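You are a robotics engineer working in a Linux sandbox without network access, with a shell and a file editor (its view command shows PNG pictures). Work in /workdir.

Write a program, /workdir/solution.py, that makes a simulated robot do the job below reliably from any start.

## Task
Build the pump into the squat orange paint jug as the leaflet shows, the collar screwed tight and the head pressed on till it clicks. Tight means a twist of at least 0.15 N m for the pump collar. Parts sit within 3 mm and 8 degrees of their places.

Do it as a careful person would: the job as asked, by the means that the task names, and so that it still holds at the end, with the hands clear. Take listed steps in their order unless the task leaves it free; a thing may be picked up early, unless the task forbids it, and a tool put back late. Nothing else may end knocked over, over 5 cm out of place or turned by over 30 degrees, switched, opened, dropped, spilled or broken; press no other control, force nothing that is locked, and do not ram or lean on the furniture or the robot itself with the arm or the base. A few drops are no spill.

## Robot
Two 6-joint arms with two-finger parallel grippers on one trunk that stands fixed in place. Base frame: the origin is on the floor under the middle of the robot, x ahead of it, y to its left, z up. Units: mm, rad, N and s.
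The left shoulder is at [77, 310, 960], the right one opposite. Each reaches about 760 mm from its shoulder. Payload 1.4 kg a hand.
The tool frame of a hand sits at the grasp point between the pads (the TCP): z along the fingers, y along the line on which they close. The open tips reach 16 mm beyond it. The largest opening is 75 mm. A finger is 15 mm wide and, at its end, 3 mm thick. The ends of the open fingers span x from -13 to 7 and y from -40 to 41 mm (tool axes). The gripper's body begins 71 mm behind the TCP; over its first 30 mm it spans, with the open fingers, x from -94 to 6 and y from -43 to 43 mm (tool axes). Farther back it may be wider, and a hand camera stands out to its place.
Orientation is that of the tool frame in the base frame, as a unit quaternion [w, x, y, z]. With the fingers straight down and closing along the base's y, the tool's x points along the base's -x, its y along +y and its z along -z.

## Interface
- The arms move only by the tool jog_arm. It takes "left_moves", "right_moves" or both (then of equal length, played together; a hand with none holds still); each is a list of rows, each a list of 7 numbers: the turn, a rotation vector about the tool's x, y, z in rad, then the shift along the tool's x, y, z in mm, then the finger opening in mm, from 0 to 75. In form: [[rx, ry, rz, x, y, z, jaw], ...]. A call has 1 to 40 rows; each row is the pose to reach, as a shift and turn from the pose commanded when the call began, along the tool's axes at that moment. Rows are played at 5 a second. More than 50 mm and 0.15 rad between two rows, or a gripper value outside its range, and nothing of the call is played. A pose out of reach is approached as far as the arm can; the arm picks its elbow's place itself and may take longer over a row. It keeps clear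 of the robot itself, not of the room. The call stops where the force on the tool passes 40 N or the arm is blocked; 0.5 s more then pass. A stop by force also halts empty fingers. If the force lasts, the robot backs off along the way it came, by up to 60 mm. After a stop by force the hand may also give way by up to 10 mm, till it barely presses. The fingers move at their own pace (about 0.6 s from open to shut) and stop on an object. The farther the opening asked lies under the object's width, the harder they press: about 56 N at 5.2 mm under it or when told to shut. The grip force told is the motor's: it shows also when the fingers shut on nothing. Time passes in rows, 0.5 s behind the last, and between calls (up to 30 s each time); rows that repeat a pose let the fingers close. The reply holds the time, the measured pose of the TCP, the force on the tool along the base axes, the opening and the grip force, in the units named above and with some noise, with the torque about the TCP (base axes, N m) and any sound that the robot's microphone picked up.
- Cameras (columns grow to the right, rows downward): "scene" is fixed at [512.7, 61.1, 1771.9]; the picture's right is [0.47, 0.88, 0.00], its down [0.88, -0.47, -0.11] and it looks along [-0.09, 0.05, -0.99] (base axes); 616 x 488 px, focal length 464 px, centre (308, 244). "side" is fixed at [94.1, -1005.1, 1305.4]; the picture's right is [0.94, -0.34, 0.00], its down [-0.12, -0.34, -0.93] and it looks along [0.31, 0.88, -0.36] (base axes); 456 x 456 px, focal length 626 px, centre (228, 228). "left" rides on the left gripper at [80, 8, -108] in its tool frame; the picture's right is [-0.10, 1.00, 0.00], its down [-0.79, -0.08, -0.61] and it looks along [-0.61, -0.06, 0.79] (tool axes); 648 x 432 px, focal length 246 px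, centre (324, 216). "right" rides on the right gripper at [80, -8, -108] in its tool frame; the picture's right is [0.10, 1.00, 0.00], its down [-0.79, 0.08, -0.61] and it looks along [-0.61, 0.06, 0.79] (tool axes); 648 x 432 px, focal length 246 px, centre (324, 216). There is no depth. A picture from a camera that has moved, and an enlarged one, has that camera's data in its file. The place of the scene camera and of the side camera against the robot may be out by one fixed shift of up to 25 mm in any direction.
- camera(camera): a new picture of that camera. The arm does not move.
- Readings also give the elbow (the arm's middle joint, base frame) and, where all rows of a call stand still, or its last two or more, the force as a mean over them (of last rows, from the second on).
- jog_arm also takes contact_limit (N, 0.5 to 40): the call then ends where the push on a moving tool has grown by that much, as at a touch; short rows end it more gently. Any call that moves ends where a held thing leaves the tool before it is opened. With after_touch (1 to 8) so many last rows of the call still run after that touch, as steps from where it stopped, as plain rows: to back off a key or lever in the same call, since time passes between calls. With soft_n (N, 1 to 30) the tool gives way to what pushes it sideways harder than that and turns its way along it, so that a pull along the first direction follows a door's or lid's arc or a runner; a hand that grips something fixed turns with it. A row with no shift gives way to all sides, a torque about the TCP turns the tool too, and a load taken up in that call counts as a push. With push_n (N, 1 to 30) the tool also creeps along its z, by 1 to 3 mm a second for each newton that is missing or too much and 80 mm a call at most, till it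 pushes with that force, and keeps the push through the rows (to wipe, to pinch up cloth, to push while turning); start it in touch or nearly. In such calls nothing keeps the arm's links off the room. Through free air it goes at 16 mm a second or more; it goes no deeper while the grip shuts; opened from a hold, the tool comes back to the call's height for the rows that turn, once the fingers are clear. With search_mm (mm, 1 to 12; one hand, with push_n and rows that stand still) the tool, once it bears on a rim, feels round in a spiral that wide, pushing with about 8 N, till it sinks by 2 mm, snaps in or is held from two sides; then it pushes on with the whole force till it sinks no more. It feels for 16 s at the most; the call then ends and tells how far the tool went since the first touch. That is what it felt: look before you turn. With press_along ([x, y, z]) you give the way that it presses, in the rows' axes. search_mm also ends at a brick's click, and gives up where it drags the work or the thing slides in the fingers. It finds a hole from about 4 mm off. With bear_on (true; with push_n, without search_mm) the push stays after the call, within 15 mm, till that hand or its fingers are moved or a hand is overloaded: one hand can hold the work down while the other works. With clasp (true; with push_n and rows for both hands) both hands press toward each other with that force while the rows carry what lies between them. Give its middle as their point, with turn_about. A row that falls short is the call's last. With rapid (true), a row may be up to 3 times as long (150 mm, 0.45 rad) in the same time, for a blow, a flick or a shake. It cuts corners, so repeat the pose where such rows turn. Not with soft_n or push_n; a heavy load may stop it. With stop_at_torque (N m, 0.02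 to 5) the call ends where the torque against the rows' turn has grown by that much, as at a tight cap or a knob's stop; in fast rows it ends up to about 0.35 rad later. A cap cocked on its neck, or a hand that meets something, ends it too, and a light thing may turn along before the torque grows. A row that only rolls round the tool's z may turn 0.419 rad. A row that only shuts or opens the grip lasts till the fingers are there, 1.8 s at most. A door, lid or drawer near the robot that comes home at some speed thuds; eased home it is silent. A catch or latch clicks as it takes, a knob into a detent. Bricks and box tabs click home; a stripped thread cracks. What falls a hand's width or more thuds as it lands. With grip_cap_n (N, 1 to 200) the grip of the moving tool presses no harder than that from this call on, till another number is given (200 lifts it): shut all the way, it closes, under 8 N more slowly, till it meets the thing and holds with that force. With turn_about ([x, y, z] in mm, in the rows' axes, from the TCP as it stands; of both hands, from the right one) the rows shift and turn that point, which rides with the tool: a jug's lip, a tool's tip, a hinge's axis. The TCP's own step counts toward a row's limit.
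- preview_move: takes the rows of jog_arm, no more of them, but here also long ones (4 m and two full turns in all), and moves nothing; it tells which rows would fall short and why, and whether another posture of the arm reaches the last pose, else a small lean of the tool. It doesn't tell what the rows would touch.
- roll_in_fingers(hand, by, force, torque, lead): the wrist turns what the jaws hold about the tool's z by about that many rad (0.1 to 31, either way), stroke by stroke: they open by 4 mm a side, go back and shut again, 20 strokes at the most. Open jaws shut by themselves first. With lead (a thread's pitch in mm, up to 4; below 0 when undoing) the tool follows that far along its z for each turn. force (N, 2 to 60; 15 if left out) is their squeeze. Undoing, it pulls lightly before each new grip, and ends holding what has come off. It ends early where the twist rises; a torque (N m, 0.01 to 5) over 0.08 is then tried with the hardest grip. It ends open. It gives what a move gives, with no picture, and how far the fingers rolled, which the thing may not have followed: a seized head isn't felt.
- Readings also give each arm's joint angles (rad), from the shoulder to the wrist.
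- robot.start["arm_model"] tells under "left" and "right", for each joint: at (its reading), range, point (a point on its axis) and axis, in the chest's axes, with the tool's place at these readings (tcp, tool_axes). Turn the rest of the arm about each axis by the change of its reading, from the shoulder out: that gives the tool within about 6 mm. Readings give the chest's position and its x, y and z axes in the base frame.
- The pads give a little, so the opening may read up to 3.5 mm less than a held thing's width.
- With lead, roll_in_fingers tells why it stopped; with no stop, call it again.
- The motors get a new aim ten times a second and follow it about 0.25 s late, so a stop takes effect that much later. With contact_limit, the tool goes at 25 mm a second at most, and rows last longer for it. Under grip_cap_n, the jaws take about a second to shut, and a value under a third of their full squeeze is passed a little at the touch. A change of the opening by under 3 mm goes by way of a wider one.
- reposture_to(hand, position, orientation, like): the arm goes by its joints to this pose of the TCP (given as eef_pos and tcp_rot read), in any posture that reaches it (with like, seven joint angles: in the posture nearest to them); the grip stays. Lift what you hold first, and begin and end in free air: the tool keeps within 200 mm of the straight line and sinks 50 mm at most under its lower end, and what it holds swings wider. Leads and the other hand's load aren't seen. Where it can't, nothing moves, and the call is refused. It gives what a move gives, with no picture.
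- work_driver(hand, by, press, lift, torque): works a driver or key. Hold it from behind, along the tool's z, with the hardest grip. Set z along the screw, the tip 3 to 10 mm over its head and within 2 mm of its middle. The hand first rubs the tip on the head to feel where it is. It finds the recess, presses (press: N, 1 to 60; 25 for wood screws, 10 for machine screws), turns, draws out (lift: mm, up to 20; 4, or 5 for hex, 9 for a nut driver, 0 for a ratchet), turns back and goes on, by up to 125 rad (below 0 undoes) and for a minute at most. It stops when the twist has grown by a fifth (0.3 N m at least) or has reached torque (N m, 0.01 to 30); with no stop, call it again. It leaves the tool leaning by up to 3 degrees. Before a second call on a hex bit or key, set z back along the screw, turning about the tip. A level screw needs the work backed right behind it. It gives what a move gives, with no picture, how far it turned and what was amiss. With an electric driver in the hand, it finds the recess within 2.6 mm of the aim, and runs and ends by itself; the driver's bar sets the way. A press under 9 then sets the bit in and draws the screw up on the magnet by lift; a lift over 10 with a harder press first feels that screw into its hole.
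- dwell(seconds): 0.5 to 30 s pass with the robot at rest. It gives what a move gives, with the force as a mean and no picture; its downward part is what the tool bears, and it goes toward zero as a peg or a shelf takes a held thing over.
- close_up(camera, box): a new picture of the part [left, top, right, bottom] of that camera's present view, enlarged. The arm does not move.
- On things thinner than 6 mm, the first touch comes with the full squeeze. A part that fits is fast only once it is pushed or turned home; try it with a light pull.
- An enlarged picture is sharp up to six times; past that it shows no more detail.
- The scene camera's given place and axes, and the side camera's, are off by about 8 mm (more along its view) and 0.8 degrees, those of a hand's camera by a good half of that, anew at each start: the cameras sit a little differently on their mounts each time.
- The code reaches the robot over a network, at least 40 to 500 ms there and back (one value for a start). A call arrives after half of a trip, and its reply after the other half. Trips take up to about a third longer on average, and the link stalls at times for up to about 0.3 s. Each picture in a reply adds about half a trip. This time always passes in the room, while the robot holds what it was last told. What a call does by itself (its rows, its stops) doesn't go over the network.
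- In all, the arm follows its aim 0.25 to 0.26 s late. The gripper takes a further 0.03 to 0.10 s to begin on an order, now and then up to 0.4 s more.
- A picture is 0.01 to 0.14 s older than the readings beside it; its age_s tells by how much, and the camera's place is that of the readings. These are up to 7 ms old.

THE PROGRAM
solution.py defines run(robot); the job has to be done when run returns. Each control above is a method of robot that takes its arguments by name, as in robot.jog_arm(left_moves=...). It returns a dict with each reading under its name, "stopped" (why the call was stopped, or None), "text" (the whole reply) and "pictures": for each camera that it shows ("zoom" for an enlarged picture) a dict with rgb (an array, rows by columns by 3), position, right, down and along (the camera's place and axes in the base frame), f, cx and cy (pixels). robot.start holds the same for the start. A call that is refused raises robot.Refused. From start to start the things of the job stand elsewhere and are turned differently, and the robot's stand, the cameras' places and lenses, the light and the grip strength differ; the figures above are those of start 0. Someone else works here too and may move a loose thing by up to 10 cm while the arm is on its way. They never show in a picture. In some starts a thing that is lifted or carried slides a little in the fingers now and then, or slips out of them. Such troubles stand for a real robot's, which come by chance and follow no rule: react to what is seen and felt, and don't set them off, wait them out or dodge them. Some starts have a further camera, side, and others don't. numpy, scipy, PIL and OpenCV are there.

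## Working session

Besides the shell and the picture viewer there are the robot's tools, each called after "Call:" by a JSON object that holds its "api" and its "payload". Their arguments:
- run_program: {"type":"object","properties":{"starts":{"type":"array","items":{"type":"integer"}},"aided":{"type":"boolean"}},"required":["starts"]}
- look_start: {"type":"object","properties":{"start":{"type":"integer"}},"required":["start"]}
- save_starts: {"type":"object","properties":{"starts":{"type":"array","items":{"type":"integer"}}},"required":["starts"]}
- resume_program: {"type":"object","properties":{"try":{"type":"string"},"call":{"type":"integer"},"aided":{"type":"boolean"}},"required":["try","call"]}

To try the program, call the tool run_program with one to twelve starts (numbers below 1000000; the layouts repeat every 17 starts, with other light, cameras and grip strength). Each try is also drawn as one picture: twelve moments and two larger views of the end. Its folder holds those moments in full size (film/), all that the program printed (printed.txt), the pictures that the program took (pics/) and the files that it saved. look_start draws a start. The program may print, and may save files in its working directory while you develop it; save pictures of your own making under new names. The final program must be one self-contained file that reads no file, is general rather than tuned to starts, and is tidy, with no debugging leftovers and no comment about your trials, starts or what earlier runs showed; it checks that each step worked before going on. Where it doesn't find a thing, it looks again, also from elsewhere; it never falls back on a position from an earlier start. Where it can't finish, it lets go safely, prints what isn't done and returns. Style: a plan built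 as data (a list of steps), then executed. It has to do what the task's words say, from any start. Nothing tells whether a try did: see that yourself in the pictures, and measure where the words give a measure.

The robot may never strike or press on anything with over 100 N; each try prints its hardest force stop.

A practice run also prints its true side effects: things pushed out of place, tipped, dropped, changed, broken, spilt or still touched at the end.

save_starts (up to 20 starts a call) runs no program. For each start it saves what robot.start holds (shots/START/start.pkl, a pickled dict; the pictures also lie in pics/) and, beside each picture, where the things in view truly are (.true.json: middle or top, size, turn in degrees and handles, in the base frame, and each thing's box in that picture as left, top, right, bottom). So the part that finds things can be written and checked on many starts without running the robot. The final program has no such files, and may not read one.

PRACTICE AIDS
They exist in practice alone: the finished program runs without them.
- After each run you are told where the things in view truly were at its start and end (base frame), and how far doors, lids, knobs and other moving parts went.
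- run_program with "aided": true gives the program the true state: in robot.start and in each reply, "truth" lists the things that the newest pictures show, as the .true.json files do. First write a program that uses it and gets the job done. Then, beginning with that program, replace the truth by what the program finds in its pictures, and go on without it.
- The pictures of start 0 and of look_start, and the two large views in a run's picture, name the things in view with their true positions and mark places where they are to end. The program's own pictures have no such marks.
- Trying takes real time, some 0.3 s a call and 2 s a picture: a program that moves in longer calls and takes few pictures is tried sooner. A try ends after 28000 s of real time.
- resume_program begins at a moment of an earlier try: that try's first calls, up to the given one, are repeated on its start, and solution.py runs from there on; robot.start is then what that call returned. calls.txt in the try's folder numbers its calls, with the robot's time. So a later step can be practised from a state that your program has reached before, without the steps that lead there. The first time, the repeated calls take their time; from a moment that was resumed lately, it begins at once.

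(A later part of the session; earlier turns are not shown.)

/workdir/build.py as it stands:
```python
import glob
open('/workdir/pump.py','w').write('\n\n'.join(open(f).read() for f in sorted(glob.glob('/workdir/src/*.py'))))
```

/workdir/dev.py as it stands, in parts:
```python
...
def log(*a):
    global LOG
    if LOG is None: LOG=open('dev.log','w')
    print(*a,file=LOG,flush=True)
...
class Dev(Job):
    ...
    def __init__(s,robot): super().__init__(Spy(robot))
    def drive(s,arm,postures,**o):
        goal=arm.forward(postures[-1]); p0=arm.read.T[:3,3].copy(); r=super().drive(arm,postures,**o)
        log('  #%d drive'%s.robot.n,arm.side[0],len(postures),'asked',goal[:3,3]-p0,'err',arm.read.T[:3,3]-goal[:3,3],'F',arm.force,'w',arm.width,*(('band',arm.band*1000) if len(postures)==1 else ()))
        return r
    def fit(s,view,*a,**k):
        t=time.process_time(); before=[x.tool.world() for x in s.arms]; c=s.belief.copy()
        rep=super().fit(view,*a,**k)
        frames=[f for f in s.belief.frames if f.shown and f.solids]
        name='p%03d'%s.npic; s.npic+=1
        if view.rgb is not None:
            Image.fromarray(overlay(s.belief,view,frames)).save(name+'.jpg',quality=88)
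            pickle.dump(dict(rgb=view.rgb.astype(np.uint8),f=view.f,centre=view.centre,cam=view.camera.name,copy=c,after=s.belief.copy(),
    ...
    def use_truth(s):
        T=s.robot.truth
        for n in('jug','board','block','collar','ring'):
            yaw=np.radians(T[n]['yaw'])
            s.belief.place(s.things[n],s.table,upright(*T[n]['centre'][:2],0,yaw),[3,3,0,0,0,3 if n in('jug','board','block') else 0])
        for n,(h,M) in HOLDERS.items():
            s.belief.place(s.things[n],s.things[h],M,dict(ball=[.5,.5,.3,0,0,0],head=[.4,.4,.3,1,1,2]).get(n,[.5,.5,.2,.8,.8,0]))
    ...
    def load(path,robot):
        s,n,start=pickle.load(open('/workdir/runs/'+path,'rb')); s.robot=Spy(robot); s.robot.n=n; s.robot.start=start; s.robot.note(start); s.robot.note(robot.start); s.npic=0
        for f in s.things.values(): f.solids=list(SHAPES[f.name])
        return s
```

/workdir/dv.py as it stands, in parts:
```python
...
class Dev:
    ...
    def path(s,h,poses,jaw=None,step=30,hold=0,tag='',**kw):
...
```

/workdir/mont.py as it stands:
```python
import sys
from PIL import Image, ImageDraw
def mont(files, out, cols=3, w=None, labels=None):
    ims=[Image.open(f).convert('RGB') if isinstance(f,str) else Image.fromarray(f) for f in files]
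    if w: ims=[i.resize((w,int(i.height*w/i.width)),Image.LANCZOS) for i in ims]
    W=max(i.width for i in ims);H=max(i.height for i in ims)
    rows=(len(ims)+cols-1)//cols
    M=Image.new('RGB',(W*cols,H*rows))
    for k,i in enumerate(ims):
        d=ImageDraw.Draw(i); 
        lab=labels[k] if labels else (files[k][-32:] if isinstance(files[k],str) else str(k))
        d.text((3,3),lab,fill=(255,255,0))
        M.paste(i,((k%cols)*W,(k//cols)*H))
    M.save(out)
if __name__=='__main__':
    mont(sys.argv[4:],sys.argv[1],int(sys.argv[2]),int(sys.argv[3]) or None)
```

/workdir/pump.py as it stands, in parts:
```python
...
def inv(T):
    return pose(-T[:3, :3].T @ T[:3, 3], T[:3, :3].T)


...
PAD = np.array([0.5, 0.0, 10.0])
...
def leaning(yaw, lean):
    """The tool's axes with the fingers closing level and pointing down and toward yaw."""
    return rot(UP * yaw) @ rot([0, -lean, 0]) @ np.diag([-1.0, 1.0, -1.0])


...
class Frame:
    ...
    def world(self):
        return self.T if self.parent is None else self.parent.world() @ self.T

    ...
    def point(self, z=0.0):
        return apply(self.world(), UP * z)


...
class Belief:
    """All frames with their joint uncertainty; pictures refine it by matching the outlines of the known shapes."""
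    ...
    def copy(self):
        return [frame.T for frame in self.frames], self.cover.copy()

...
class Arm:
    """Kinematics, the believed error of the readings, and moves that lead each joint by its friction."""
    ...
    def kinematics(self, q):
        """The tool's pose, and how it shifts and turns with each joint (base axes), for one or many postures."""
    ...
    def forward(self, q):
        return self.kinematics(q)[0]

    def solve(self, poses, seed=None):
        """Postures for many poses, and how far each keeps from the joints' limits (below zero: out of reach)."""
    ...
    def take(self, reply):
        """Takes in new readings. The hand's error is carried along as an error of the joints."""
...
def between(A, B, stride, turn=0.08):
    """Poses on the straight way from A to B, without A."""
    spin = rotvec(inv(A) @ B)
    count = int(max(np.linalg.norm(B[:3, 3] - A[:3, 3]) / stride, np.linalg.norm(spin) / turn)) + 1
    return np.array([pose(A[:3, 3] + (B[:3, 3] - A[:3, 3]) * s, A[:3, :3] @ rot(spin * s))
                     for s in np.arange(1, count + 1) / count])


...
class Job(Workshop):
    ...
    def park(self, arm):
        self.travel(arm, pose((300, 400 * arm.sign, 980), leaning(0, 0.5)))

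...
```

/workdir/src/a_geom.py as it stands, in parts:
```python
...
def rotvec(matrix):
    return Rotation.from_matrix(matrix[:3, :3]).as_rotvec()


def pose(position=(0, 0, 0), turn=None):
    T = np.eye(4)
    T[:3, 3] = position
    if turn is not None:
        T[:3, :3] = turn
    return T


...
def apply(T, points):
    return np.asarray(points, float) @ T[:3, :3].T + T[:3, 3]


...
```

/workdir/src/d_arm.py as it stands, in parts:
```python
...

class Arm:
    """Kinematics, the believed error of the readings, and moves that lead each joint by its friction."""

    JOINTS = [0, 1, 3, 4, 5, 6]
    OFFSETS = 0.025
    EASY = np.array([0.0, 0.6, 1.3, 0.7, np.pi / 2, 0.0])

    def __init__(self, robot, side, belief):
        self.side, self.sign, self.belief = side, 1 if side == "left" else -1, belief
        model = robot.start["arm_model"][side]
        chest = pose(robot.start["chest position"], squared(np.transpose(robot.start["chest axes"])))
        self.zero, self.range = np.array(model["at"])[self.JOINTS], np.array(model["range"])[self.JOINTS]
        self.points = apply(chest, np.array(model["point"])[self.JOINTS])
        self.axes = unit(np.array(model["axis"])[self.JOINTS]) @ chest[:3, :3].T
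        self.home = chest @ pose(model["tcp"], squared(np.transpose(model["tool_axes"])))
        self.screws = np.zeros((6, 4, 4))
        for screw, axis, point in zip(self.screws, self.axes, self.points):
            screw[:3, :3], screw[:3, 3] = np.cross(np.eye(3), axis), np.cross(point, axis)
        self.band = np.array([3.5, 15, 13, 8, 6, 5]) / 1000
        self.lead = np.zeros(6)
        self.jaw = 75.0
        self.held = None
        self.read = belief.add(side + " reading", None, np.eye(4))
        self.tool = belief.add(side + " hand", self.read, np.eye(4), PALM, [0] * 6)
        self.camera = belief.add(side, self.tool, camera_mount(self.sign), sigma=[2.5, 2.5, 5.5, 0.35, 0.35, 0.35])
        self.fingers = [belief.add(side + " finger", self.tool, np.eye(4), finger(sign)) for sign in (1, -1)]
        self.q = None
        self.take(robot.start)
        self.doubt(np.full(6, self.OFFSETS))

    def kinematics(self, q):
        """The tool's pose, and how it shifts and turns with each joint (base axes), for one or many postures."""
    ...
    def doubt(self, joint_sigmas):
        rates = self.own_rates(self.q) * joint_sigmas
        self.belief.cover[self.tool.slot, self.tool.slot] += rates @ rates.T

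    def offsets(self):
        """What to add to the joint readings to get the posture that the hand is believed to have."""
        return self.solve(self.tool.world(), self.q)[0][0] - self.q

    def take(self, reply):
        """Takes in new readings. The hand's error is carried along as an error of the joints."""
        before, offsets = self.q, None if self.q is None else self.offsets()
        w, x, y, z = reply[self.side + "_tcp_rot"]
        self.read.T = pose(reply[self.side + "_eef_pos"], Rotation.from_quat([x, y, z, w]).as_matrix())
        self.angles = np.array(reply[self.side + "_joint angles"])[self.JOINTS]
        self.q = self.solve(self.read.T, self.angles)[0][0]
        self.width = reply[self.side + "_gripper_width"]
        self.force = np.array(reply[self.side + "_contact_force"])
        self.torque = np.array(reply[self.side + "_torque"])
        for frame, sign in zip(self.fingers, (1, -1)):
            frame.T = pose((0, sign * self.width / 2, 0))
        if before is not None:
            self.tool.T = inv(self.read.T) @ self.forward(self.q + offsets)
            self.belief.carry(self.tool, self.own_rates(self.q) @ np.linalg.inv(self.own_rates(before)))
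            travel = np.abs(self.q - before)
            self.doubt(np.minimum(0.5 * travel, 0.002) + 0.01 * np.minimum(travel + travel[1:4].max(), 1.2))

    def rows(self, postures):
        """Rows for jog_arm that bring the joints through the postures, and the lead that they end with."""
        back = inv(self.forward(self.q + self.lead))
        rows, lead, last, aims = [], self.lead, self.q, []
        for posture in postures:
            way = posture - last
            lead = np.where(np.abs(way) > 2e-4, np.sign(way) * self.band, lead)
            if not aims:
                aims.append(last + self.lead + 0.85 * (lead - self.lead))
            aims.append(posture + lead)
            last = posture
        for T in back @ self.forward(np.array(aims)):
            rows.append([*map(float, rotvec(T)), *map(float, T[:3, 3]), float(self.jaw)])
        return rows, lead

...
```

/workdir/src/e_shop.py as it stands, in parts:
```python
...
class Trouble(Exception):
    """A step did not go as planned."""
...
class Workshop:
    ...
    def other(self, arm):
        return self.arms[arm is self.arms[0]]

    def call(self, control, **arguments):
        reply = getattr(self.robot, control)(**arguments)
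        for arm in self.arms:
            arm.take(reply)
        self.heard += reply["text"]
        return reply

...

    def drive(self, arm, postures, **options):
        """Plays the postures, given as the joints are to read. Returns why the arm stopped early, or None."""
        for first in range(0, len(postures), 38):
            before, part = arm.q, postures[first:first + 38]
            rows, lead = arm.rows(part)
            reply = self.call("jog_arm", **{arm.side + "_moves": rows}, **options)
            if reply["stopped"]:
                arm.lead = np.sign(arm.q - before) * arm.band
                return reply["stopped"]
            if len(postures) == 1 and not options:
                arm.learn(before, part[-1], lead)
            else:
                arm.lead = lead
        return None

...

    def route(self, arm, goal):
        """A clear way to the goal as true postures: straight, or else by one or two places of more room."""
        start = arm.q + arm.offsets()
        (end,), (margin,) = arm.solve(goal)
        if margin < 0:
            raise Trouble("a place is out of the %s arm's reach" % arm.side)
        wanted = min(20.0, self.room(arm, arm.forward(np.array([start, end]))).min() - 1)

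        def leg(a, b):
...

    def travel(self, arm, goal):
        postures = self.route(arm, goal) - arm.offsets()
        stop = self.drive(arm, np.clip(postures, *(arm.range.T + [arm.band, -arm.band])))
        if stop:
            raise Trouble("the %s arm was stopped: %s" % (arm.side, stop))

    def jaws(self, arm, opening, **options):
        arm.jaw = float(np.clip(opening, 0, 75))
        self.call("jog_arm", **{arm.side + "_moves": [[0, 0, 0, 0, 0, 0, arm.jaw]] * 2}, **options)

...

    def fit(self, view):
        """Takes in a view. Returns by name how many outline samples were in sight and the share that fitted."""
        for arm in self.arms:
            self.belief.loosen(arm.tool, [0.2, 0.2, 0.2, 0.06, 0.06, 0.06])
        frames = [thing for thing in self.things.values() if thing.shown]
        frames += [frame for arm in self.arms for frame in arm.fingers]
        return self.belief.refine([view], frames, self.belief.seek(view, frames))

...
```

Call:
{"api": "run_program", "payload": {"starts": [2], "aided": true}}

```text
start 2: the program crashed; ended at 39 s after 22 calls; force stops 0; side effects: pump barrel is still touched; picture: runs/008_start2/film.png
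truly, at the start (base frame, mm): squat paint jug middle [601.0, -59.0, 807.0], turned -59.0 degrees; pump barrel middle [483.0, 197.0, 820.0], turned -71.0 degrees; valve ball middle [456.0, 108.0, 761.0], turned -161.0 degrees; pump spring middle [508.0, 126.0, 769.0], turned -161.0 degrees; pump piston middle [431.0, 179.0, 787.0], turned -161.0 degrees; dose ring middle [445.0, -314.0, 746.0], turned 158.0 degrees; pump collar middle [460.0, -72.0, 756.0], turned -90.0 degrees; pump head middle [505.0, -241.0, 776.0], turned -6.0 degrees; drying board middle [471.0, 156.0, 787.0], turned -71.0 degrees; peg block middle [505.0, -234.0, 758.0], turned -96.0 degrees
truly, at the end (base frame, mm): squat paint jug middle [601.0, -59.0, 807.0], turned -59.0 degrees; pump barrel middle [491.0, 197.0, 822.0], turned -78.0 degrees; valve ball middle [470.0, 106.0, 765.0], turned -157.0 degrees; pump spring middle [520.0, 130.0, 770.0], turned -155.0 degrees; pump piston middle [440.0, 175.0, 791.0], turned -155.0 degrees; dose ring middle [445.0, -314.0, 746.0], turned 158.0 degrees; pump collar middle [460.0, -72.0, 756.0], turned -90.0 degrees; pump head middle [505.0, -241.0, 776.0], turned -6.0 degrees; drying board middle [482.0, 156.0, 790.0], turned -65.0 degrees; pump leaflet middle [794.0, -50.0, 873.0], turned -90.0 degrees; peg block middle [505.0, -234.0, 758.0], turned -96.0 degrees
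Traceback (most recent call last):
  File "solution.py", line 9, in run
    J.pick(P,arm,grip); J.look(arm,th.point(120),45); J.state('barrel')
    ~~~~~~^^^^^^^^^^^^
  File "/workdir/pump.py", line 1052, in pick
    raise Trouble("the fingers closed to %.1f mm on the %s" % (arm.width, part.name))
pump.Trouble: the fingers closed to 0.2 mm on the barrel
```

```bash
cd /workdir/runs/008_start2; cat dev.log; python3 ../../mont.py ../../v/a.png 2 648 p00*.jpg
```

```text
{'left finger': (70, np.float64(0.9777814998275522))} [-0.5  1.4 -5.3  0.  -0.   0. ]
{'right finger': (76, np.float64(0.9697677631731908))} [ 3.3 -1.7 -1.1 -0.   0.  -0. ]
right lean 54.99999999999999 spin -39.99999999999999 2.674478186
  #1 drive l 16 asked [ -5.  267.9 -23. ] err [-2.  -0.3  0.4] F [0.9 0.2 0.7] w 75.2
  #2 drive r 22 asked [177.  333.3 -63.9] err [ 0.8 -1.5  1.3] F [-2.8 -2.6 -0.5] w 56.2
p000 #3 right f245 1.3s dtool [ 4.4 -4.8 -5. ] barrel:191/0.95 board:78/0.91 leftF:28/0.84 rightF:58/0.98
p001 #4 right f431 1.2s dtool [0.3 0.1 0.3] barrel:338/0.92 board:137/0.94 rightF:73/0.98
  #5 drive r 3 asked [ -5.4   1.8 -24.5] err [-0.5 -1.  -4.4] F [4.3 4.8 0. ] w 40.1
  #6 drive r 1 asked [0.5 1.  4.5] err [0.4 3.  4.7] F [-2.7 -3.3 -1.1] w 40.1 band [ 2.8 14.4 11.   6.4  5.6  5. ]
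  #7 drive r 1 asked [-0.4 -3.1 -4.8] err [-0.9 -2.6 -5.8] F [ 4.6  7.3 -0.5] w 40.1 band [ 2.  16.2 12.   8.4  4.1  4.3]
  #8 drive r 1 asked [0.9 2.7 5.8] err [-0.4  0.8  2. ] F [ 2.6  3.1 -0.9] w 40.1 band [ 1.9 16.2 12.   8.4  4.8  4.9]
  #9 drive r 1 asked [ 0.3 -0.9 -2. ] err [ 0.6 -0.6  0.3] F [ 1.1  0.2 -0.7] w 40.1 band [ 1.4 16.2 12.   8.4  4.2  4.3]
p002 #10 right f683 1.4s dtool [-2.   1.  -0.7] barrel:498/0.93 rightF:113/0.97
  #11 drive r 1 asked [  1.4  -0.4 -11.1] err [0.1 0.3 1.6] F [-0.5 -0.2  3.1] w 40.1 band [ 1.4 17.5 12.   8.4  3.6  3.7]
  #12 drive r 1 asked [-0.2 -0.4 -1.7] err [-1.2  0.5 -1.4] F [-0.3  0.5  1.6] w 40.1 band [ 1.4 17.5 12.   8.4  3.6  3.7]
  #13 drive r 1 asked [ 1.2 -0.4  1.5] err [0.1 0.8 0.2] F [-3.1 -3.  -0.7] w 40.1 band [ 1.4 17.5 11.   8.2  2.9  3.4]
  #14 drive r 1 asked [-0.1 -0.9 -0.2] err [0.2 0.9 1.8] F [ 4.5  4.8 -1. ] w 40.1 band [ 1.4 17.3 11.6  8.   2.9  3.4]
  #15 drive r 1 asked [-0.2 -0.9 -1.9] err [ 0.5 -0.2 -0.5] F [ 4.2  5.5 -0.9] w 40.1 band [ 1.4 17.3 11.6  8.   2.9  3.4]
p003 #16 right f884 1.4s dtool [-0.4  0.9 -0. ] barrel:548/0.93 rightF:133/0.96
  #17 drive r 1 asked [-0.2 -0.7 -2.4] err [-0.9 -0.4  1.5] F [3.6 3.7 0. ] w 40.1 band [ 1.4 17.3 11.6  8.   2.9  3.4]
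  #18 drive r 1 asked [ 1.   0.4 -1.4] err [2.1 2.9 4.9] F [-2.5 -2.2 -0.1] w 40.1 band [ 1.4 17.6 11.1  8.   2.9  3.4]
  #19 drive r 1 asked [-2.1 -2.9 -4.9] err [-0.3 -0.8 -0.3] F [ 0.2 -1.1  1. ] w 40.1 band [ 1.4 17.6 11.1  7.8  2.9  3.4]
  #20 drive r 1 asked [0.3 0.8 0.3] err [-0.5 -0.5 -5.8] F [-4.1 -4.8 -0.6] w 40.1 band [ 1.4 17.6 11.1  7.8  2.5  2.8]
  #21 drive r 1 asked [0.5 0.5 5.8] err [-1.6 -1.8 -3. ] F [ 3.8  3.3 -0.1] w 40.1 band [ 1.2 17.3  9.5  9.2  1.8  2.8]
```

View /workdir/v/a.png

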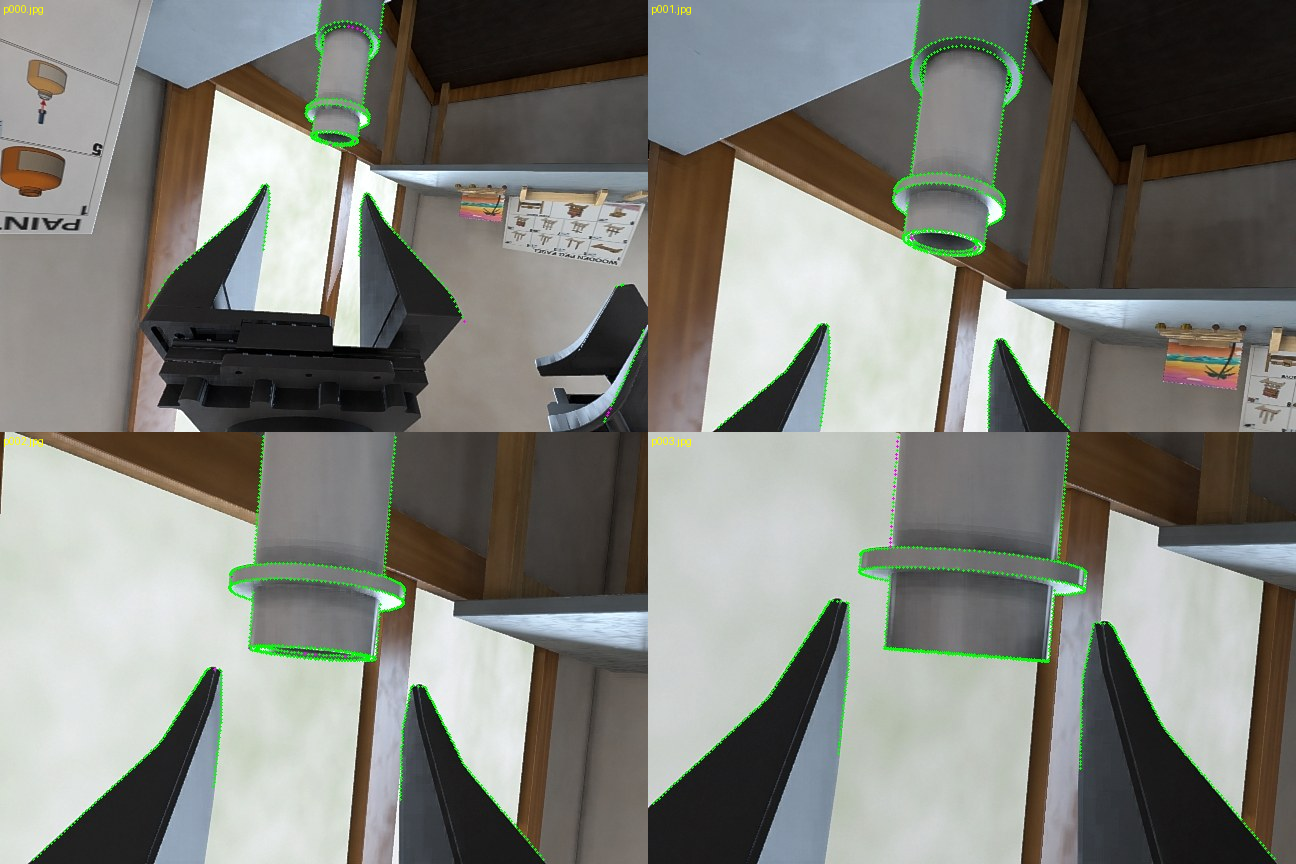

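```bash
cd /workdir; cat > solution.py <<'E'
import sys; sys.path.insert(0,'/workdir')
from dev import *
def run(robot):
    B=Belief(); A=Arm(robot,'right',B); aim=A.read.T.copy(); rec=[]; rng=np.random.default_rng(0)
    def send(Ts,tag,hold=0,**kw):
        nonlocal aim
        rows=[[*map(float,rotvec(inv(aim)@T)),*map(float,(inv(aim)@T)[:3,3]),50.] for T in Ts]; rows+=[rows[-1]]*hold
        r=robot.jog_arm(right_moves=rows,**kw); aim=Ts[-1]; A.take(r)
        rec.append(dict(tag=tag,aim=A.solve(aim,A.q)[0][0],q=A.q,ang=A.angles,F=A.force,M=A.torque,t=r['t'],J=A.kinematics(A.q)[1]))
    send(between(aim,pose((560,-40,990),leaning(.5,.9)),25),'go')
    send([aim],'rest');send([aim],'rest',10)
    q0=rec[-1]['aim']
    for rep in range(2):
      for j,amp in ((0,.012),(1,.035),(2,.035),(3,.025),(4,.02),(5,.02)) if rep==0 else ():
        for s in (1,.5,0,-.4,-.6,-.8,-1,0,.4,.6,.8,0):
            q=q0.copy();q[j]+=s*amp;send([A.forward(q)],'j%d'%j)
    for k in range(14):
        q=q0+rng.normal(size=6)*[.008,.03,.03,.02,.015,.015];send([A.forward(q)],'rand')
        if k%3==0: send([aim],'rest');send([aim],'rest',10)
    pickle.dump(rec,open('rec.pkl','wb'))
E
```

```text
(no output)
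```

Call:
{"api": "run_program", "payload": {"starts": [2]}}

```text
start 2: the program ran to its end; ended at 98 s after 99 calls; force stops 0; side effects: none; picture: runs/009_start2/film.png
truly, at the start (base frame, mm): squat paint jug middle [601.0, -59.0, 807.0], turned -59.0 degrees; pump barrel middle [483.0, 197.0, 820.0], turned -71.0 degrees; valve ball middle [456.0, 108.0, 761.0], turned -161.0 degrees; pump spring middle [508.0, 126.0, 769.0], turned -161.0 degrees; pump piston middle [431.0, 179.0, 787.0], turned -161.0 degrees; dose ring middle [445.0, -314.0, 746.0], turned 158.0 degrees; pump collar middle [460.0, -72.0, 756.0], turned -90.0 degrees; pump head middle [505.0, -241.0, 776.0], turned -6.0 degrees; drying board middle [471.0, 156.0, 787.0], turned -71.0 degrees; peg block middle [505.0, -234.0, 758.0], turned -96.0 degrees
truly, at the end (base frame, mm): squat paint jug middle [601.0, -59.0, 807.0], turned -59.0 degrees; pump barrel middle [483.0, 197.0, 820.0], turned -71.0 degrees; valve ball middle [456.0, 108.0, 761.0], turned -161.0 degrees; pump spring middle [508.0, 126.0, 769.0], turned -161.0 degrees; pump piston middle [431.0, 179.0, 787.0], turned -161.0 degrees; dose ring middle [445.0, -314.0, 746.0], turned 158.0 degrees; pump collar middle [460.0, -72.0, 756.0], turned -90.0 degrees; pump head middle [505.0, -241.0, 776.0], turned -6.0 degrees; pump leaflet middle [794.0, -50.0, 873.0], turned -90.0 degrees; peg block middle [505.0, -234.0, 758.0], turned -96.0 degrees; drying board middle [471.0, 156.0, 787.0], turned -71.0 degrees
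```

```bash
cd /workdir; python3 - <<'E'
import pickle,numpy as np,glob
np.set_printoptions(precision=1,suppress=True,linewidth=170)
rec=pickle.load(open(sorted(glob.glob('runs/*/rec.pkl'))[-1],'rb'));q0=rec[2]['aim']
for j in range(6):
    R=[r for r in rec if r['tag']=='j%d'%j]
    print(j,'aim',np.array([r['aim'][j]-q0[j] for r in R])*1e3);print('  q  ',np.array([r['ang'][j]-q0[j] for r in R])*1e3)
    print('  qik',np.array([r['q'][j]-q0[j] for r in R])*1e3)
    print('  tau',np.array([(r['J'].T@np.r_[r['F']/1000,r['M']])[j] for r in R]).round(2).tolist())
p=None
for r in rec:
    if r['tag'][0]!='j': print(r['tag'],r['t'],'lead',(r['aim']-r['ang'])*1e3,'moved',(r['ang']-p['ang'])*1e3 if p else '', 'tau',(r['J'].T@np.r_[r['F']/1000,r['M']]).round(2).tolist())
    p=r
E
```

```text
0 aim [ 12.    6.   -0.   -4.8  -7.2  -9.6 -12.    0.    4.8   7.2   9.6  -0. ]
  q   [ 6.9  2.9  0.9 -0.1 -4.1 -7.1 -9.1 -4.1  0.9  2.9  4.9  2.9]
  qik [ 7.5  4.2  2.1 -0.7 -3.5 -7.3 -8.1 -2.7  1.7  4.7  5.4  3.1]
  tau [-0.36, 0.6, 0.61, 0.33, 0.35, 0.03, -0.43, -0.31, 0.2, 0.21, -0.58, -0.13]
1 aim [ 35.   17.5  -0.  -14.  -21.  -28.  -35.   -0.   14.   21.   28.   -0. ]
  q   [ 21.8  19.8  16.8  -1.2  -2.2 -11.2 -13.2  -9.2   7.8   9.8  16.8  14.8]
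  qik [ 21.4  20.1  17.5  -1.2  -1.5 -12.2 -13.2  -9.4   7.6  10.6  17.   15.1]
  tau [0.11, -0.59, 0.18, -0.47, 0.77, -0.41, 0.33, 0.05, -0.44, 0.04, 0.11, 0.11]
2 aim [ 35.   17.5   0.  -14.  -21.  -28.  -35.    0.   14.   21.   28.    0. ]
  q   [ 33.1  24.1   5.1 -10.9 -15.9 -19.9 -29.9   0.1  12.1  15.1  28.1   3.1]
  qik [ 33.7  26.2   5.8  -8.5 -17.5 -18.7 -27.8   2.4  10.9  16.4  29.8   4. ]
  tau [-1.85, 1.12, 0.34, 1.27, -0.66, 0.11, 0.97, -1.84, -1.24, -1.58, 0.18, 1.36]
3 aim [ 25.   12.5  -0.  -10.  -15.  -20.  -25.   -0.   10.   15.   20.   -0. ]
  q   [ 10.3  14.3   9.3  -2.7  -2.7  -2.7 -18.7   0.3   5.3  12.3  12.3   9.3]
  qik [ 11.5  14.5   7.7  -2.4  -0.6  -2.2 -19.6   1.2   2.6  10.6  11.1  10.3]
  tau [0.48, 0.38, -0.45, 0.17, 0.44, 0.5, -0.83, 0.75, 0.74, 0.32, -0.26, 0.36]
4 aim [ 20.  10.   0.  -8. -12. -16. -20.   0.   8.  12.  16.   0.]
  q   [ 19.9  15.9   7.9  -1.1  -3.1 -12.1 -12.1  -3.1   1.9   7.9  12.9   8.9]
  qik [ 20.3  16.1   9.1  -0.8  -2.5 -10.6 -12.4  -1.8   1.1   6.5  14.1   8.7]
  tau [-0.11, -0.04, 0.05, 0.09, -0.06, -0.05, -0.02, 0.17, 0.07, -0.05, -0.21, 0.1]
5 aim [ 20.  10.   0.  -8. -12. -16. -20.  -0.   8.  12.  16.   0.]
  q   [ 17.7  15.7   8.7   3.7  -1.3  -7.3 -14.3  -7.3   1.7  10.7  10.7   3.7]
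  qik [ 17.1  14.1   8.7   2.7  -1.   -7.4 -13.8  -5.8   1.3  10.2  11.1   3.1]
  tau [0.04, 0.04, 0.06, 0.05, -0.02, 0.01, 0.07, -0.07, 0.01, -0.03, -0.06, 0.01]
go 3.3 lead [ -2.9  11.2  -7.1 -16.3  -5.9  -5.7] moved  tau [0.22, 0.97, 2.27, 1.62, -0.06, 0.03]
rest 4.1 lead [ -2.9  11.2  -3.1 -16.3  -5.9  -5.7] moved [ 0.  0. -4.  0.  0.  0.] tau [0.11, 0.91, 1.65, 1.11, -0.01, 0.05]
rest 7.0 lead [ -0.9  11.2  -3.1 -16.3  -5.9  -5.7] moved [-2.  0.  0.  0.  0.  0.] tau [-0.05, 0.51, 0.9, 0.6, 0.0, -0.03]
rand 68.7 lead [ 0.2 -8.7  2.2  3.8 -9.  -0.3] moved [ 0. -1. 16. -2. -1.  2.] tau [0.52, -1.04, -1.8, -1.17, -0.15, 0.02]
rest 69.5 lead [ 0.2 -8.7  2.2  3.8 -9.  -0.3] moved [0. 0. 0. 0. 0. 0.] tau [-0.37, -0.2, -0.81, -0.62, 0.11, -0.02]
rest 72.3 lead [ 0.2 -8.7  2.2  3.8 -9.  -0.3] moved [0. 0. 0. 0. 0. 0.] tau [-0.1, -0.31, -0.94, -0.7, 0.06, -0.06]
rand 73.1 lead [  3.6  15.6  -7.2 -15.6  -8.3   0.9] moved [  6.   8. -31.  -8.  -2.  -6.] tau [-0.47, 0.33, 1.14, 0.9, 0.12, -0.03]
rand 74.0 lead [ -6.5 -16.3  -9.4  -3.   -2.1  -3.4] moved [-19.  -3. -14.  -2.  -5.  -1.] tau [0.16, 0.6, -0.07, -0.27, -0.04, 0.06]
rand 74.8 lead [ 7.4 18.5 12.1  8.  -1.9  3.6] moved [ 8.  3. 12. 31. -2.  3.] tau [-0.65, -0.98, -0.9, -0.41, 0.21, -0.09]
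rest 75.7 lead [ 5.4 18.5 10.1  8.  -1.9  3.6] moved [2. 0. 2. 0. 0. 0.] tau [-0.5, -0.94, -0.76, -0.33, 0.15, -0.06]
rest 78.5 lead [ 5.4 18.5 10.1  8.  -1.9  3.6] moved [0. 0. 0. 0. 0. 0.] tau [-0.33, -0.62, -0.33, -0.06, 0.12, -0.04]
rand 79.4 lead [  7.4 -12.   -2.4 -13.8   1.2   3.6] moved [  2.   2.  -6. -24.   0.  -2.] tau [-0.22, 0.44, 1.01, 0.71, 0.1, 0.01]
rand 80.2 lead [ -1.9 -11.1   6.2   1.5   6.3   1.7] moved [ -6. -10.   9.  14.   5.   4.] tau [0.27, -0.81, -2.02, -1.45, -0.11, 0.0]
rand 81.1 lead [ 0.9 -8.7 13.5 -1.5 -1.8  7. ] moved [  0.   0.  21.  22. -14.  12.] tau [0.48, -0.75, -1.45, -0.99, -0.08, -0.02]
rest 81.9 lead [ 0.9 -8.7 11.5 -1.5 -3.8  7. ] moved [0. 0. 2. 0. 2. 0.] tau [0.39, -0.31, -0.94, -0.73, -0.07, 0.02]
rest 84.8 lead [ 0.9 -8.7 11.5 -1.5 -3.8  7. ] moved [0. 0. 0. 0. 0. 0.] tau [-0.15, 0.23, -0.44, -0.48, 0.07, -0.04]
rand 85.6 lead [  7.9  13.7   0.9 -15.6   6.9  10.7] moved [  9.   5.  -5. -22.  30.   3.] tau [-0.09, 0.29, 1.12, 0.87, 0.02, -0.06]
rand 86.4 lead [ 4.6 15.7  2.7 -7.5 -9.  -5.8] moved [  7.  14.   1. -26.  -6.  -3.] tau [-0.65, -0.35, -0.13, 0.03, 0.21, -0.01]
rand 87.4 lead [-4.2 -9.9 -9.2 15.6 -5.7 -4.6] moved [-16.  -2.  14.  15. -21. -21.] tau [-0.32, 1.14, 1.58, 0.91, 0.08, 0.01]
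rest 88.2 lead [-4.2 -9.9 -9.2 13.6 -5.7 -4.6] moved [0. 0. 0. 2. 0. 0.] tau [0.2, 0.0, -0.29, -0.26, -0.06, 0.0]
rest 91.0 lead [-4.2 -9.9 -9.2 13.6 -5.7 -4.6] moved [0. 0. 0. 0. 0. 0.] tau [0.63, 0.37, -0.09, -0.22, -0.17, 0.07]
rand 91.9 lead [  0.7 -11.9   0.1   1.8   6.   -0.6] moved [  2. -45.  30. -12.  11.   2.] tau [0.0, -0.09, -1.48, -1.21, -0.0, -0.05]
rand 92.7 lead [  2.8  10.8  -3.1 -11.4  -3.2   3.6] moved [ 14.  52. -30. -21.   5.  10.] tau [-0.25, 0.1, 1.28, 1.08, 0.05, -0.06]
rand 93.6 lead [ -1.8 -17.3   6.6   1.3  -8.9   3.4] moved [  0. -30.  26.   5.  -5.   4.] tau [-0.06, 0.34, -0.18, -0.3, 0.03, -0.01]
rest 94.4 lead [  0.2 -19.3   6.6   1.3  -8.9   3.4] moved [-2.  2.  0.  0.  0.  0.] tau [-0.02, -0.23, -0.87, -0.66, 0.03, -0.02]
rest 97.3 lead [  0.2 -17.3   6.6   1.3  -8.9   3.4] moved [ 0. -2.  0.  0.  0.  0.] tau [-0.07, 0.26, -0.52, -0.53, 0.03, -0.07]
rand 98.1 lead [-4.5 10.3 -4.4  4.  -4.6 -9. ] moved [ -3.  51. -38.  11.   0. -18.] tau [0.09, 0.48, 1.48, 1.1, -0.03, 0.03]
```

```bash
cd /workdir; cat > solution.py <<'E'
import sys; sys.path.insert(0,'/workdir')
from dev import *
def run(robot):
    B=Belief(); A=Arm(robot,'right',B); aim=A.read.T.copy(); rec=[]; rng=np.random.default_rng(0)
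    def send(Ts,tag,hold=0,**kw):
        nonlocal aim
        rows=[[*map(float,rotvec(inv(aim)@T)),*map(float,(inv(aim)@T)[:3,3]),50.] for T in Ts]; rows+=[rows[-1]]*hold
        r=robot.jog_arm(right_moves=rows,**kw); aim=Ts[-1]; A.take(r)
        rec.append(dict(tag=tag,aim=A.solve(aim,A.q)[0][0],q=A.q,ang=A.angles,F=A.force,M=A.torque,t=r['t'],J=A.kinematics(A.q)[1],T=A.read.T))
    send(between(aim,pose((560,-40,990),leaning(.5,.9)),25),'go')
    send([aim],'rest',5)
    q0=rec[-1]['aim'];qc=q0.copy()
    def ramp(q,n,tag):
        nonlocal qc
        send(list(A.forward(np.linspace(qc,q,n+1)[1:])),tag); qc=q.copy()
    for j,amp,st in ((0,.008,.001),(1,.025,.0015),(2,.02,.0015),(3,.02,.002)):
        for s in (1,-1):
            q=qc.copy();q[j]=A.q[j]+s*amp;ramp(q,6,'pre')
            for k in range(13):
                q[j]+=s*st;ramp(q,1,'j%d%+d'%(j,s))
        q[j]=A.q[j];ramp(q,3,'pre')
    pickle.dump(rec,open('rec.pkl','wb'))
E
```

```text
(no output)
```

Call:
{"api": "run_program", "payload": {"starts": [2]}}

```text
start 2: the program ran to its end; ended at 113 s after 118 calls; force stops 0; side effects: none; picture: runs/010_start2/film.png
truly, at the start (base frame, mm): squat paint jug middle [601.0, -59.0, 807.0], turned -59.0 degrees; pump barrel middle [483.0, 197.0, 820.0], turned -71.0 degrees; valve ball middle [456.0, 108.0, 761.0], turned -161.0 degrees; pump spring middle [508.0, 126.0, 769.0], turned -161.0 degrees; pump piston middle [431.0, 179.0, 787.0], turned -161.0 degrees; dose ring middle [445.0, -314.0, 746.0], turned 158.0 degrees; pump collar middle [460.0, -72.0, 756.0], turned -90.0 degrees; pump head middle [505.0, -241.0, 776.0], turned -6.0 degrees; drying board middle [471.0, 156.0, 787.0], turned -71.0 degrees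; peg block middle [505.0, -234.0, 758.0], turned -96.0 degrees
truly, at the end (base frame, mm): squat paint jug middle [601.0, -59.0, 807.0], turned -59.0 degrees; pump barrel middle [483.0, 197.0, 820.0], turned -71.0 degrees; valve ball middle [456.0, 108.0, 761.0], turned -161.0 degrees; pump spring middle [508.0, 126.0, 769.0], turned -161.0 degrees; pump piston middle [431.0, 179.0, 787.0], turned -161.0 degrees; dose ring middle [445.0, -314.0, 746.0], turned 158.0 degrees; pump collar middle [460.0, -72.0, 756.0], turned -90.0 degrees; pump head middle [505.0, -241.0, 776.0], turned -6.0 degrees; pump leaflet middle [794.0, -50.0, 873.0], turned -90.0 degrees; drying board middle [471.0, 156.0, 787.0], turned -71.0 degrees; peg block middle [505.0, -234.0, 758.0], turned -96.0 degrees
```

```bash
cd /workdir; cat > t9.py <<'E'
import pickle,numpy as np,glob
np.set_printoptions(precision=1,suppress=True,linewidth=170)
rec=pickle.load(open(sorted(glob.glob('runs/*/rec.pkl'))[-1],'rb'))
for j in range(4):
  for s in(1,-1):
    I=[i for i,r in enumerate(rec) if r['tag']=='j%d%+d'%(j,s)]
    v=rec[I[0]]['J'][:3,j]
    d=np.array([rec[i]['T'][:3,3]-rec[i-1]['T'][:3,3] for i in I]);al=d@v/(v@v)
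    print(j,s,'lever %.0f'%np.linalg.norm(v),'step mrad',al*1e3,'other mm %.1f'%np.linalg.norm(d-al[:,None]*v,axis=1).max());print('     lead',np.array([rec[i]['aim'][j]-rec[i]['ang'][j] for i in I])*1e3)
E
python3 t9.py
```

```text
0 1 lever 562 step mrad [ 1.3 -0.1  2.1  1.   0.   0.8  2.3  1.   1.6  0.   2.3  0.   1.5] other mm 0.5
     lead [2. 3. 4. 3. 4. 5. 4. 4. 3. 4. 3. 4. 3.]
0 -1 lever 563 step mrad [-0.9 -0.6 -2.  -0.2 -2.5  0.  -0.6 -0.2 -2.5 -0.8 -2.7 -0.6 -0.4] other mm 0.2
     lead [-3.6 -3.6 -2.6 -3.6 -0.6 -1.6 -2.6 -3.6 -1.6 -2.6 -1.6 -0.6 -1.6]
1 1 lever 544 step mrad [ 0.7  5.1 -0.2  0.6  0.2 -0.2  1.9  6.7  0.8  0.   0.2  0.2  0. ] other mm 1.1
     lead [15.5 10.  11.5 13.  14.5 16.  15.5 12.  11.5 13.  14.5 16.  17.5]
1 -1 lever 544 step mrad [-3.3 -0.6 -0.2 -9.  -0.6 -0.2 -1.5 -0.6 -0.9  0.  -6.2 -0.9 -0.6] other mm 1.0
     lead [-18.1 -17.6 -19.1 -12.6 -14.1 -15.6 -15.1 -16.6 -18.1 -19.6 -14.1 -15.6 -15.1]
2 1 lever 458 step mrad [-0.4  0.   1.7  3.3 -0.2  0.4 -0.3  5.1  0.1  0.5  0.4  5.6  0.2] other mm 0.7
     lead [5.1 6.6 6.1 4.6 6.1 7.6 9.1 4.6 6.1 6.6 8.1 3.6 5.1]
2 -1 lever 458 step mrad [-3.9  0.1 -3.9  0.1  0.   0.3 -4.9 -0.6 -0.2 -3.1 -2.5  0.   0.2] other mm 0.9
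     lead [ 4.4  2.9  1.4  0.9 -0.6 -2.1  2.4  1.9  0.5  2.9  1.5 -0.  -1.6]
3 1 lever 244 step mrad [0.3 0.3 4.7 1.4 2.3 0.1 0.8 5.1 6.2 6.6 0.  0.  6.4] other mm 0.9
     lead [ 8.1 10.1 10.1 10.1 11.1 13.1 15.1 17.1 12.1  7.1  9.1 11.1  7.1]
3 -1 lever 244 step mrad [ -0.3  -0.1  -4.3 -18.9  -2.8   0.    0.3  -7.5   0.7   0.    0.3  -0.4  -5. ] other mm 1.8
     lead [-2.5 -4.5 -6.5 -5.4 -2.4 -4.4 -6.5  0.5 -1.5 -3.4 -5.4 -7.5 -2.4]
```

```bash
cd /workdir; ls runs/008_start2/film; python3 -c "
from PIL import Image
import glob
f=sorted(glob.glob('runs/008_start2/film/*'));print([Image.open(x).size for x in f[-3:]])
from mont import mont
mont(f[-3:],'v/a.png',3,520)"
```

```text
00_0s.png
01_9s.png
02_9s.png
03_15s.png
04_20s.png
05_20s.png
06_26s.png
07_26s.png
08_33s.png
09_39s.png
10_39s.png
11_39s.png
[(640, 400), (640, 400), (640, 400)]
```

View /workdir/v/a.png

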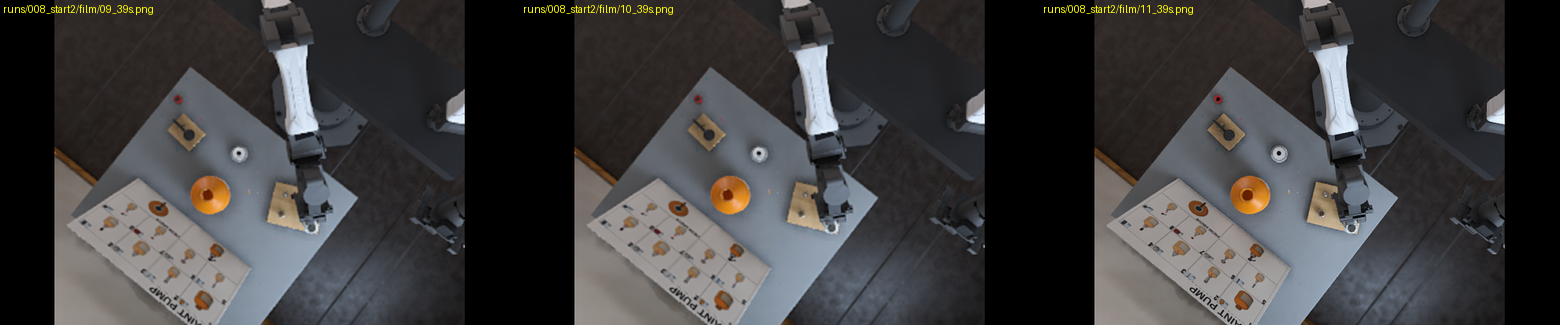

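```bash
cd /workdir; python3 - <<'E'
s=open('src/d_arm.py').read()
s=s.replace('''class Arm:
    """Kinematics''','''class Friction:
    """How far each joint comes to rest behind its aim: a centre and a half width, both learned on the way."""

    JUMP = np.array([2.3, 7.0, 5.0, 6.5, 3.5, 3.5]) / 1000

    def __init__(self):
        self.mean = np.c_[np.zeros(6), np.array([2.2, 12, 4, 7, 5, 5]) / 1000]
        self.cover = np.eye(2) * self.JUMP[:, None, None] ** 2
        self.stuck = np.zeros(6)

    def lead(self, way):
        return self.mean[:, 0] + way * self.mean[:, 1]

    def drift(self, sigma):
        self.cover += np.diag([1, 0.15]) * (sigma * self.JUMP)[:, None, None] ** 2

    def learn(self, way, lead):
        """way is zero for the joints that did not slide."""
        rows = np.c_[np.abs(way), way]
        spread = np.einsum("jab,jb->ja", self.cover, rows)
        gain = spread / ((rows * spread).sum(1) + (0.35 * self.JUMP) ** 2)[:, None]
        self.mean += gain * (lead - self.lead(way))[:, None]
        self.mean[:, 1] = self.mean[:, 1].clip(0, 0.035)
        self.cover -= gain[:, :, None] * spread[:, None, :]


class Arm:
    """Kinematics''')
s=s.replace('''        self.band = np.array([3.5, 15, 13, 8, 6, 5]) / 1000
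        self.lead = np.zeros(6)
''','''        self.friction = Friction()
''')
s=s.replace('''        self.doubt(np.full(6, self.OFFSETS))
''','''        self.doubt(np.full(6, self.OFFSETS))
        self.aim = self.q
''')
s=s[:s.index('    def rows(self, postures)')]+'''    def rows(self, aims):
        """Rows for jog_arm that lead the commanded pose through the given joint aims."""
        steps = inv(self.forward(self.aim)) @ self.forward(np.asarray(aims))
        return [[*map(float, rotvec(T)), *map(float, T[:3, 3]), float(self.jaw)] for T in steps]

    def limited(self, aims):
        return np.clip(aims, self.range[:, 0] + 0.005, self.range[:, 1] - 0.005)

    def aims_along(self, postures):
        """Joint aims that bring the readings through the postures, and the way each joint slides at the end."""
        steps = np.diff(np.r_[[self.q], postures], axis=0)
        ahead = np.array([steps[k:k + 3].sum(0) for k in range(len(steps))])
        ways = np.clip(ahead / (0.3 * Friction.JUMP), -1, 1)
        aims = np.r_[[self.q + self.friction.lead(ways[0])], postures + self.friction.lead(ways)]
        last = np.sign(steps[-1])
        run = (np.abs(steps) * np.cumprod((steps * last > 0)[::-1], axis=0)[::-1]).sum(0)
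        return self.limited(aims), last * (run > Friction.JUMP) * (np.abs(ways[-1]) == 1)

    def best_slip(self, miss, point, tolerances):
        """Joints move in jumps. Returns the joint steps that are likely to leave the least of a small miss."""
        J = self.kinematics(self.q)[1].copy()
        J[:3] += np.cross(J[3:].T, point - self.tool.point()).T
        J, miss = J / tolerances[:, None], miss / tolerances
        best = (np.inf, None)
        for used in (np.arange(1, 64)[:, None] >> np.arange(6)) % 2:
            A = J * used
            step = np.linalg.solve(A.T @ A + 1e2 * np.eye(6), A.T @ miss)
            step = np.sign(step) * np.maximum(np.abs(step), Friction.JUMP) * used
            cost = ((miss - J @ step) ** 2).sum() + ((0.4 * Friction.JUMP * A) ** 2).sum()
            if cost < best[0]:
                best = (cost, step)
        return best[1]
'''
s=s.replace('''        self.q = self.solve(self.read.T, self.angles)[0][0]
''','''        self.q = self.solve(self.read.T, self.angles)[0][0]
''')
open('src/d_arm.py','w').write(s)
s=open('src/e_shop.py').read()
a=s.index('    def drive(self');b=s.index('    def route(self')
s=s[:a]+'''    def play(self, arm, aims, **options):
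        """Commands the joint aims in turn. Returns why the arm stopped early, or None."""
        for first in range(0, len(aims), 40):
            before, part = arm.q, aims[first:first + 40]
            reply = self.call("jog_arm", **{arm.side + "_moves": arm.rows(part)}, **options)
            arm.aim = part[-1]
            arm.friction.drift(0.1 + 1.5 * min(np.abs(arm.q - before).max(), 0.5))
            if reply["stopped"] or "out of reach" in reply["text"]:
                arm.aim = arm.q + arm.friction.lead(0)
                arm.friction.drift(2)
                return reply["stopped"] or "out of reach"
        return None

    def drive(self, arm, postures, **options):
        """Moves through free air along true postures."""
        aims, way = arm.aims_along(postures - arm.offsets())
        stop = self.play(arm, np.r_[aims, aims[-1:]], **options)
        if stop:
            raise Trouble("the %s arm was stopped: %s" % (arm.side, stop))
        arm.friction.learn(way, arm.aim - arm.q)

    def postures(self, arm, tools):
        postures, margins = arm.solve(tools, arm.q)
        if margins.min() < -0.1:
            raise Trouble("the way is out of the %s arm's reach" % arm.side)
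        return postures

    def slide(self, arm, goal, stride=10):
        """A straight move."""
        self.drive(arm, self.postures(arm, between(arm.tool.world(), goal, stride)))

    def settle(self, arm, goal, level=1.0, height=2.0, point=PAD, tries=8):
        """Brings a point of the hand to its place in the goal, within tolerances in mm. Returns whether it did."""
        tolerances = np.array([level, level, height, 0.02, 0.02, 0.03])
        for turn in range(tries + 1):
            now = arm.tool.world()
            miss = np.r_[apply(goal, point) - apply(now, point), rotvec(goal @ inv(now))]
            size = np.abs(miss / tolerances)
            if max(np.hypot(*size[:2]), *size[2:]) < 1 or turn == tries:
                return turn < tries
            if np.linalg.norm(miss[:3]) > 10 or np.linalg.norm(miss[3:]) > 0.06:
                self.slide(arm, goal)
            else:
                self.slip(arm, arm.best_slip(miss, apply(now, point), tolerances))

    def slip(self, arm, step):
        friction, before, way = arm.friction, arm.q, np.sign(step)
        ready = before + friction.lead(way)
        aim = ready + step + way * friction.stuck * 0.4 * Friction.JUMP
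        stop = self.play(arm, arm.limited([ready, (ready + aim) / 2, aim, aim]))
        if stop:
            raise Trouble("the %s arm was stopped: %s" % (arm.side, stop))
        slid = (arm.q - before) * way > 0.5 * Friction.JUMP
        friction.stuck = np.where(slid | (way == 0), 0, friction.stuck + 1)
        friction.learn(way * slid, arm.aim - arm.q)

'''+s[b:]
a=s.index('    def travel(self');b=s.index('    def jaws(self')
s=s[:a]+'''    def travel(self, arm, goal):
        self.drive(arm, self.route(arm, goal))

'''+s[b:]
open('src/e_shop.py','w').write(s)
s=open('dev.py').read()
a=s.index('    def drive(s');b=s.index('    def fit(s')
s=s[:a]+'''    def drive(s,arm,postures,**o):
        goal=arm.forward(postures[-1]); p0=arm.tool.point(); r=super().drive(arm,postures,**o)
        log('  #%d drive'%s.robot.n,arm.side[0],len(postures),'asked',goal[:3,3]-p0,'err',arm.tool.point()-goal[:3,3],'F',arm.force,'w',arm.width)
        return r
    def slip(s,arm,step):
        q=arm.q; super().slip(arm,step)
        if s.verbose: log('     slip',step*1e3,'got',(arm.q-q)*1e3,'c',arm.friction.mean[:,0]*1e3,'h',arm.friction.mean[:,1]*1e3)
    def settle(s,arm,goal,level=1.0,height=2.0,point=PAD,**k):
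        n=s.robot.n; m=apply(arm.tool.world(),point)-apply(goal,point); r=super().settle(arm,goal,level,height,point,**k)
        log('  #%d settle'%s.robot.n,arm.side[0],r,'calls',s.robot.n-n,'from',m,'left',apply(arm.tool.world(),point)-apply(goal,point),'tol',level,height); return r
'''+s[b:]
open('dev.py','w').write(s)
E
cat > solution.py <<'E'
import sys; sys.path.insert(0,'/workdir')
from dev import *
def run(robot):
    J=Dev(robot); J.use_truth(); rng=np.random.default_rng(0)
    for A,T0 in ((J.arms[1],pose((560,-60,960),leaning(.5,.8))),(J.arms[0],pose((520,200,960),leaning(.1,.8)))):
        J.verbose=A.side=='right'
        J.park(J.other(A)); J.travel(A,T0)
        for k in range(8):
            J.settle(A,pose(rng.normal(size=3)*(3 if k%2 else 1.2))@T0,*((.5,2.5) if k<5 else (1.2,1.0)))
            J.verbose&=k<3
E
python3 build.py
```

```text
(no output)
```

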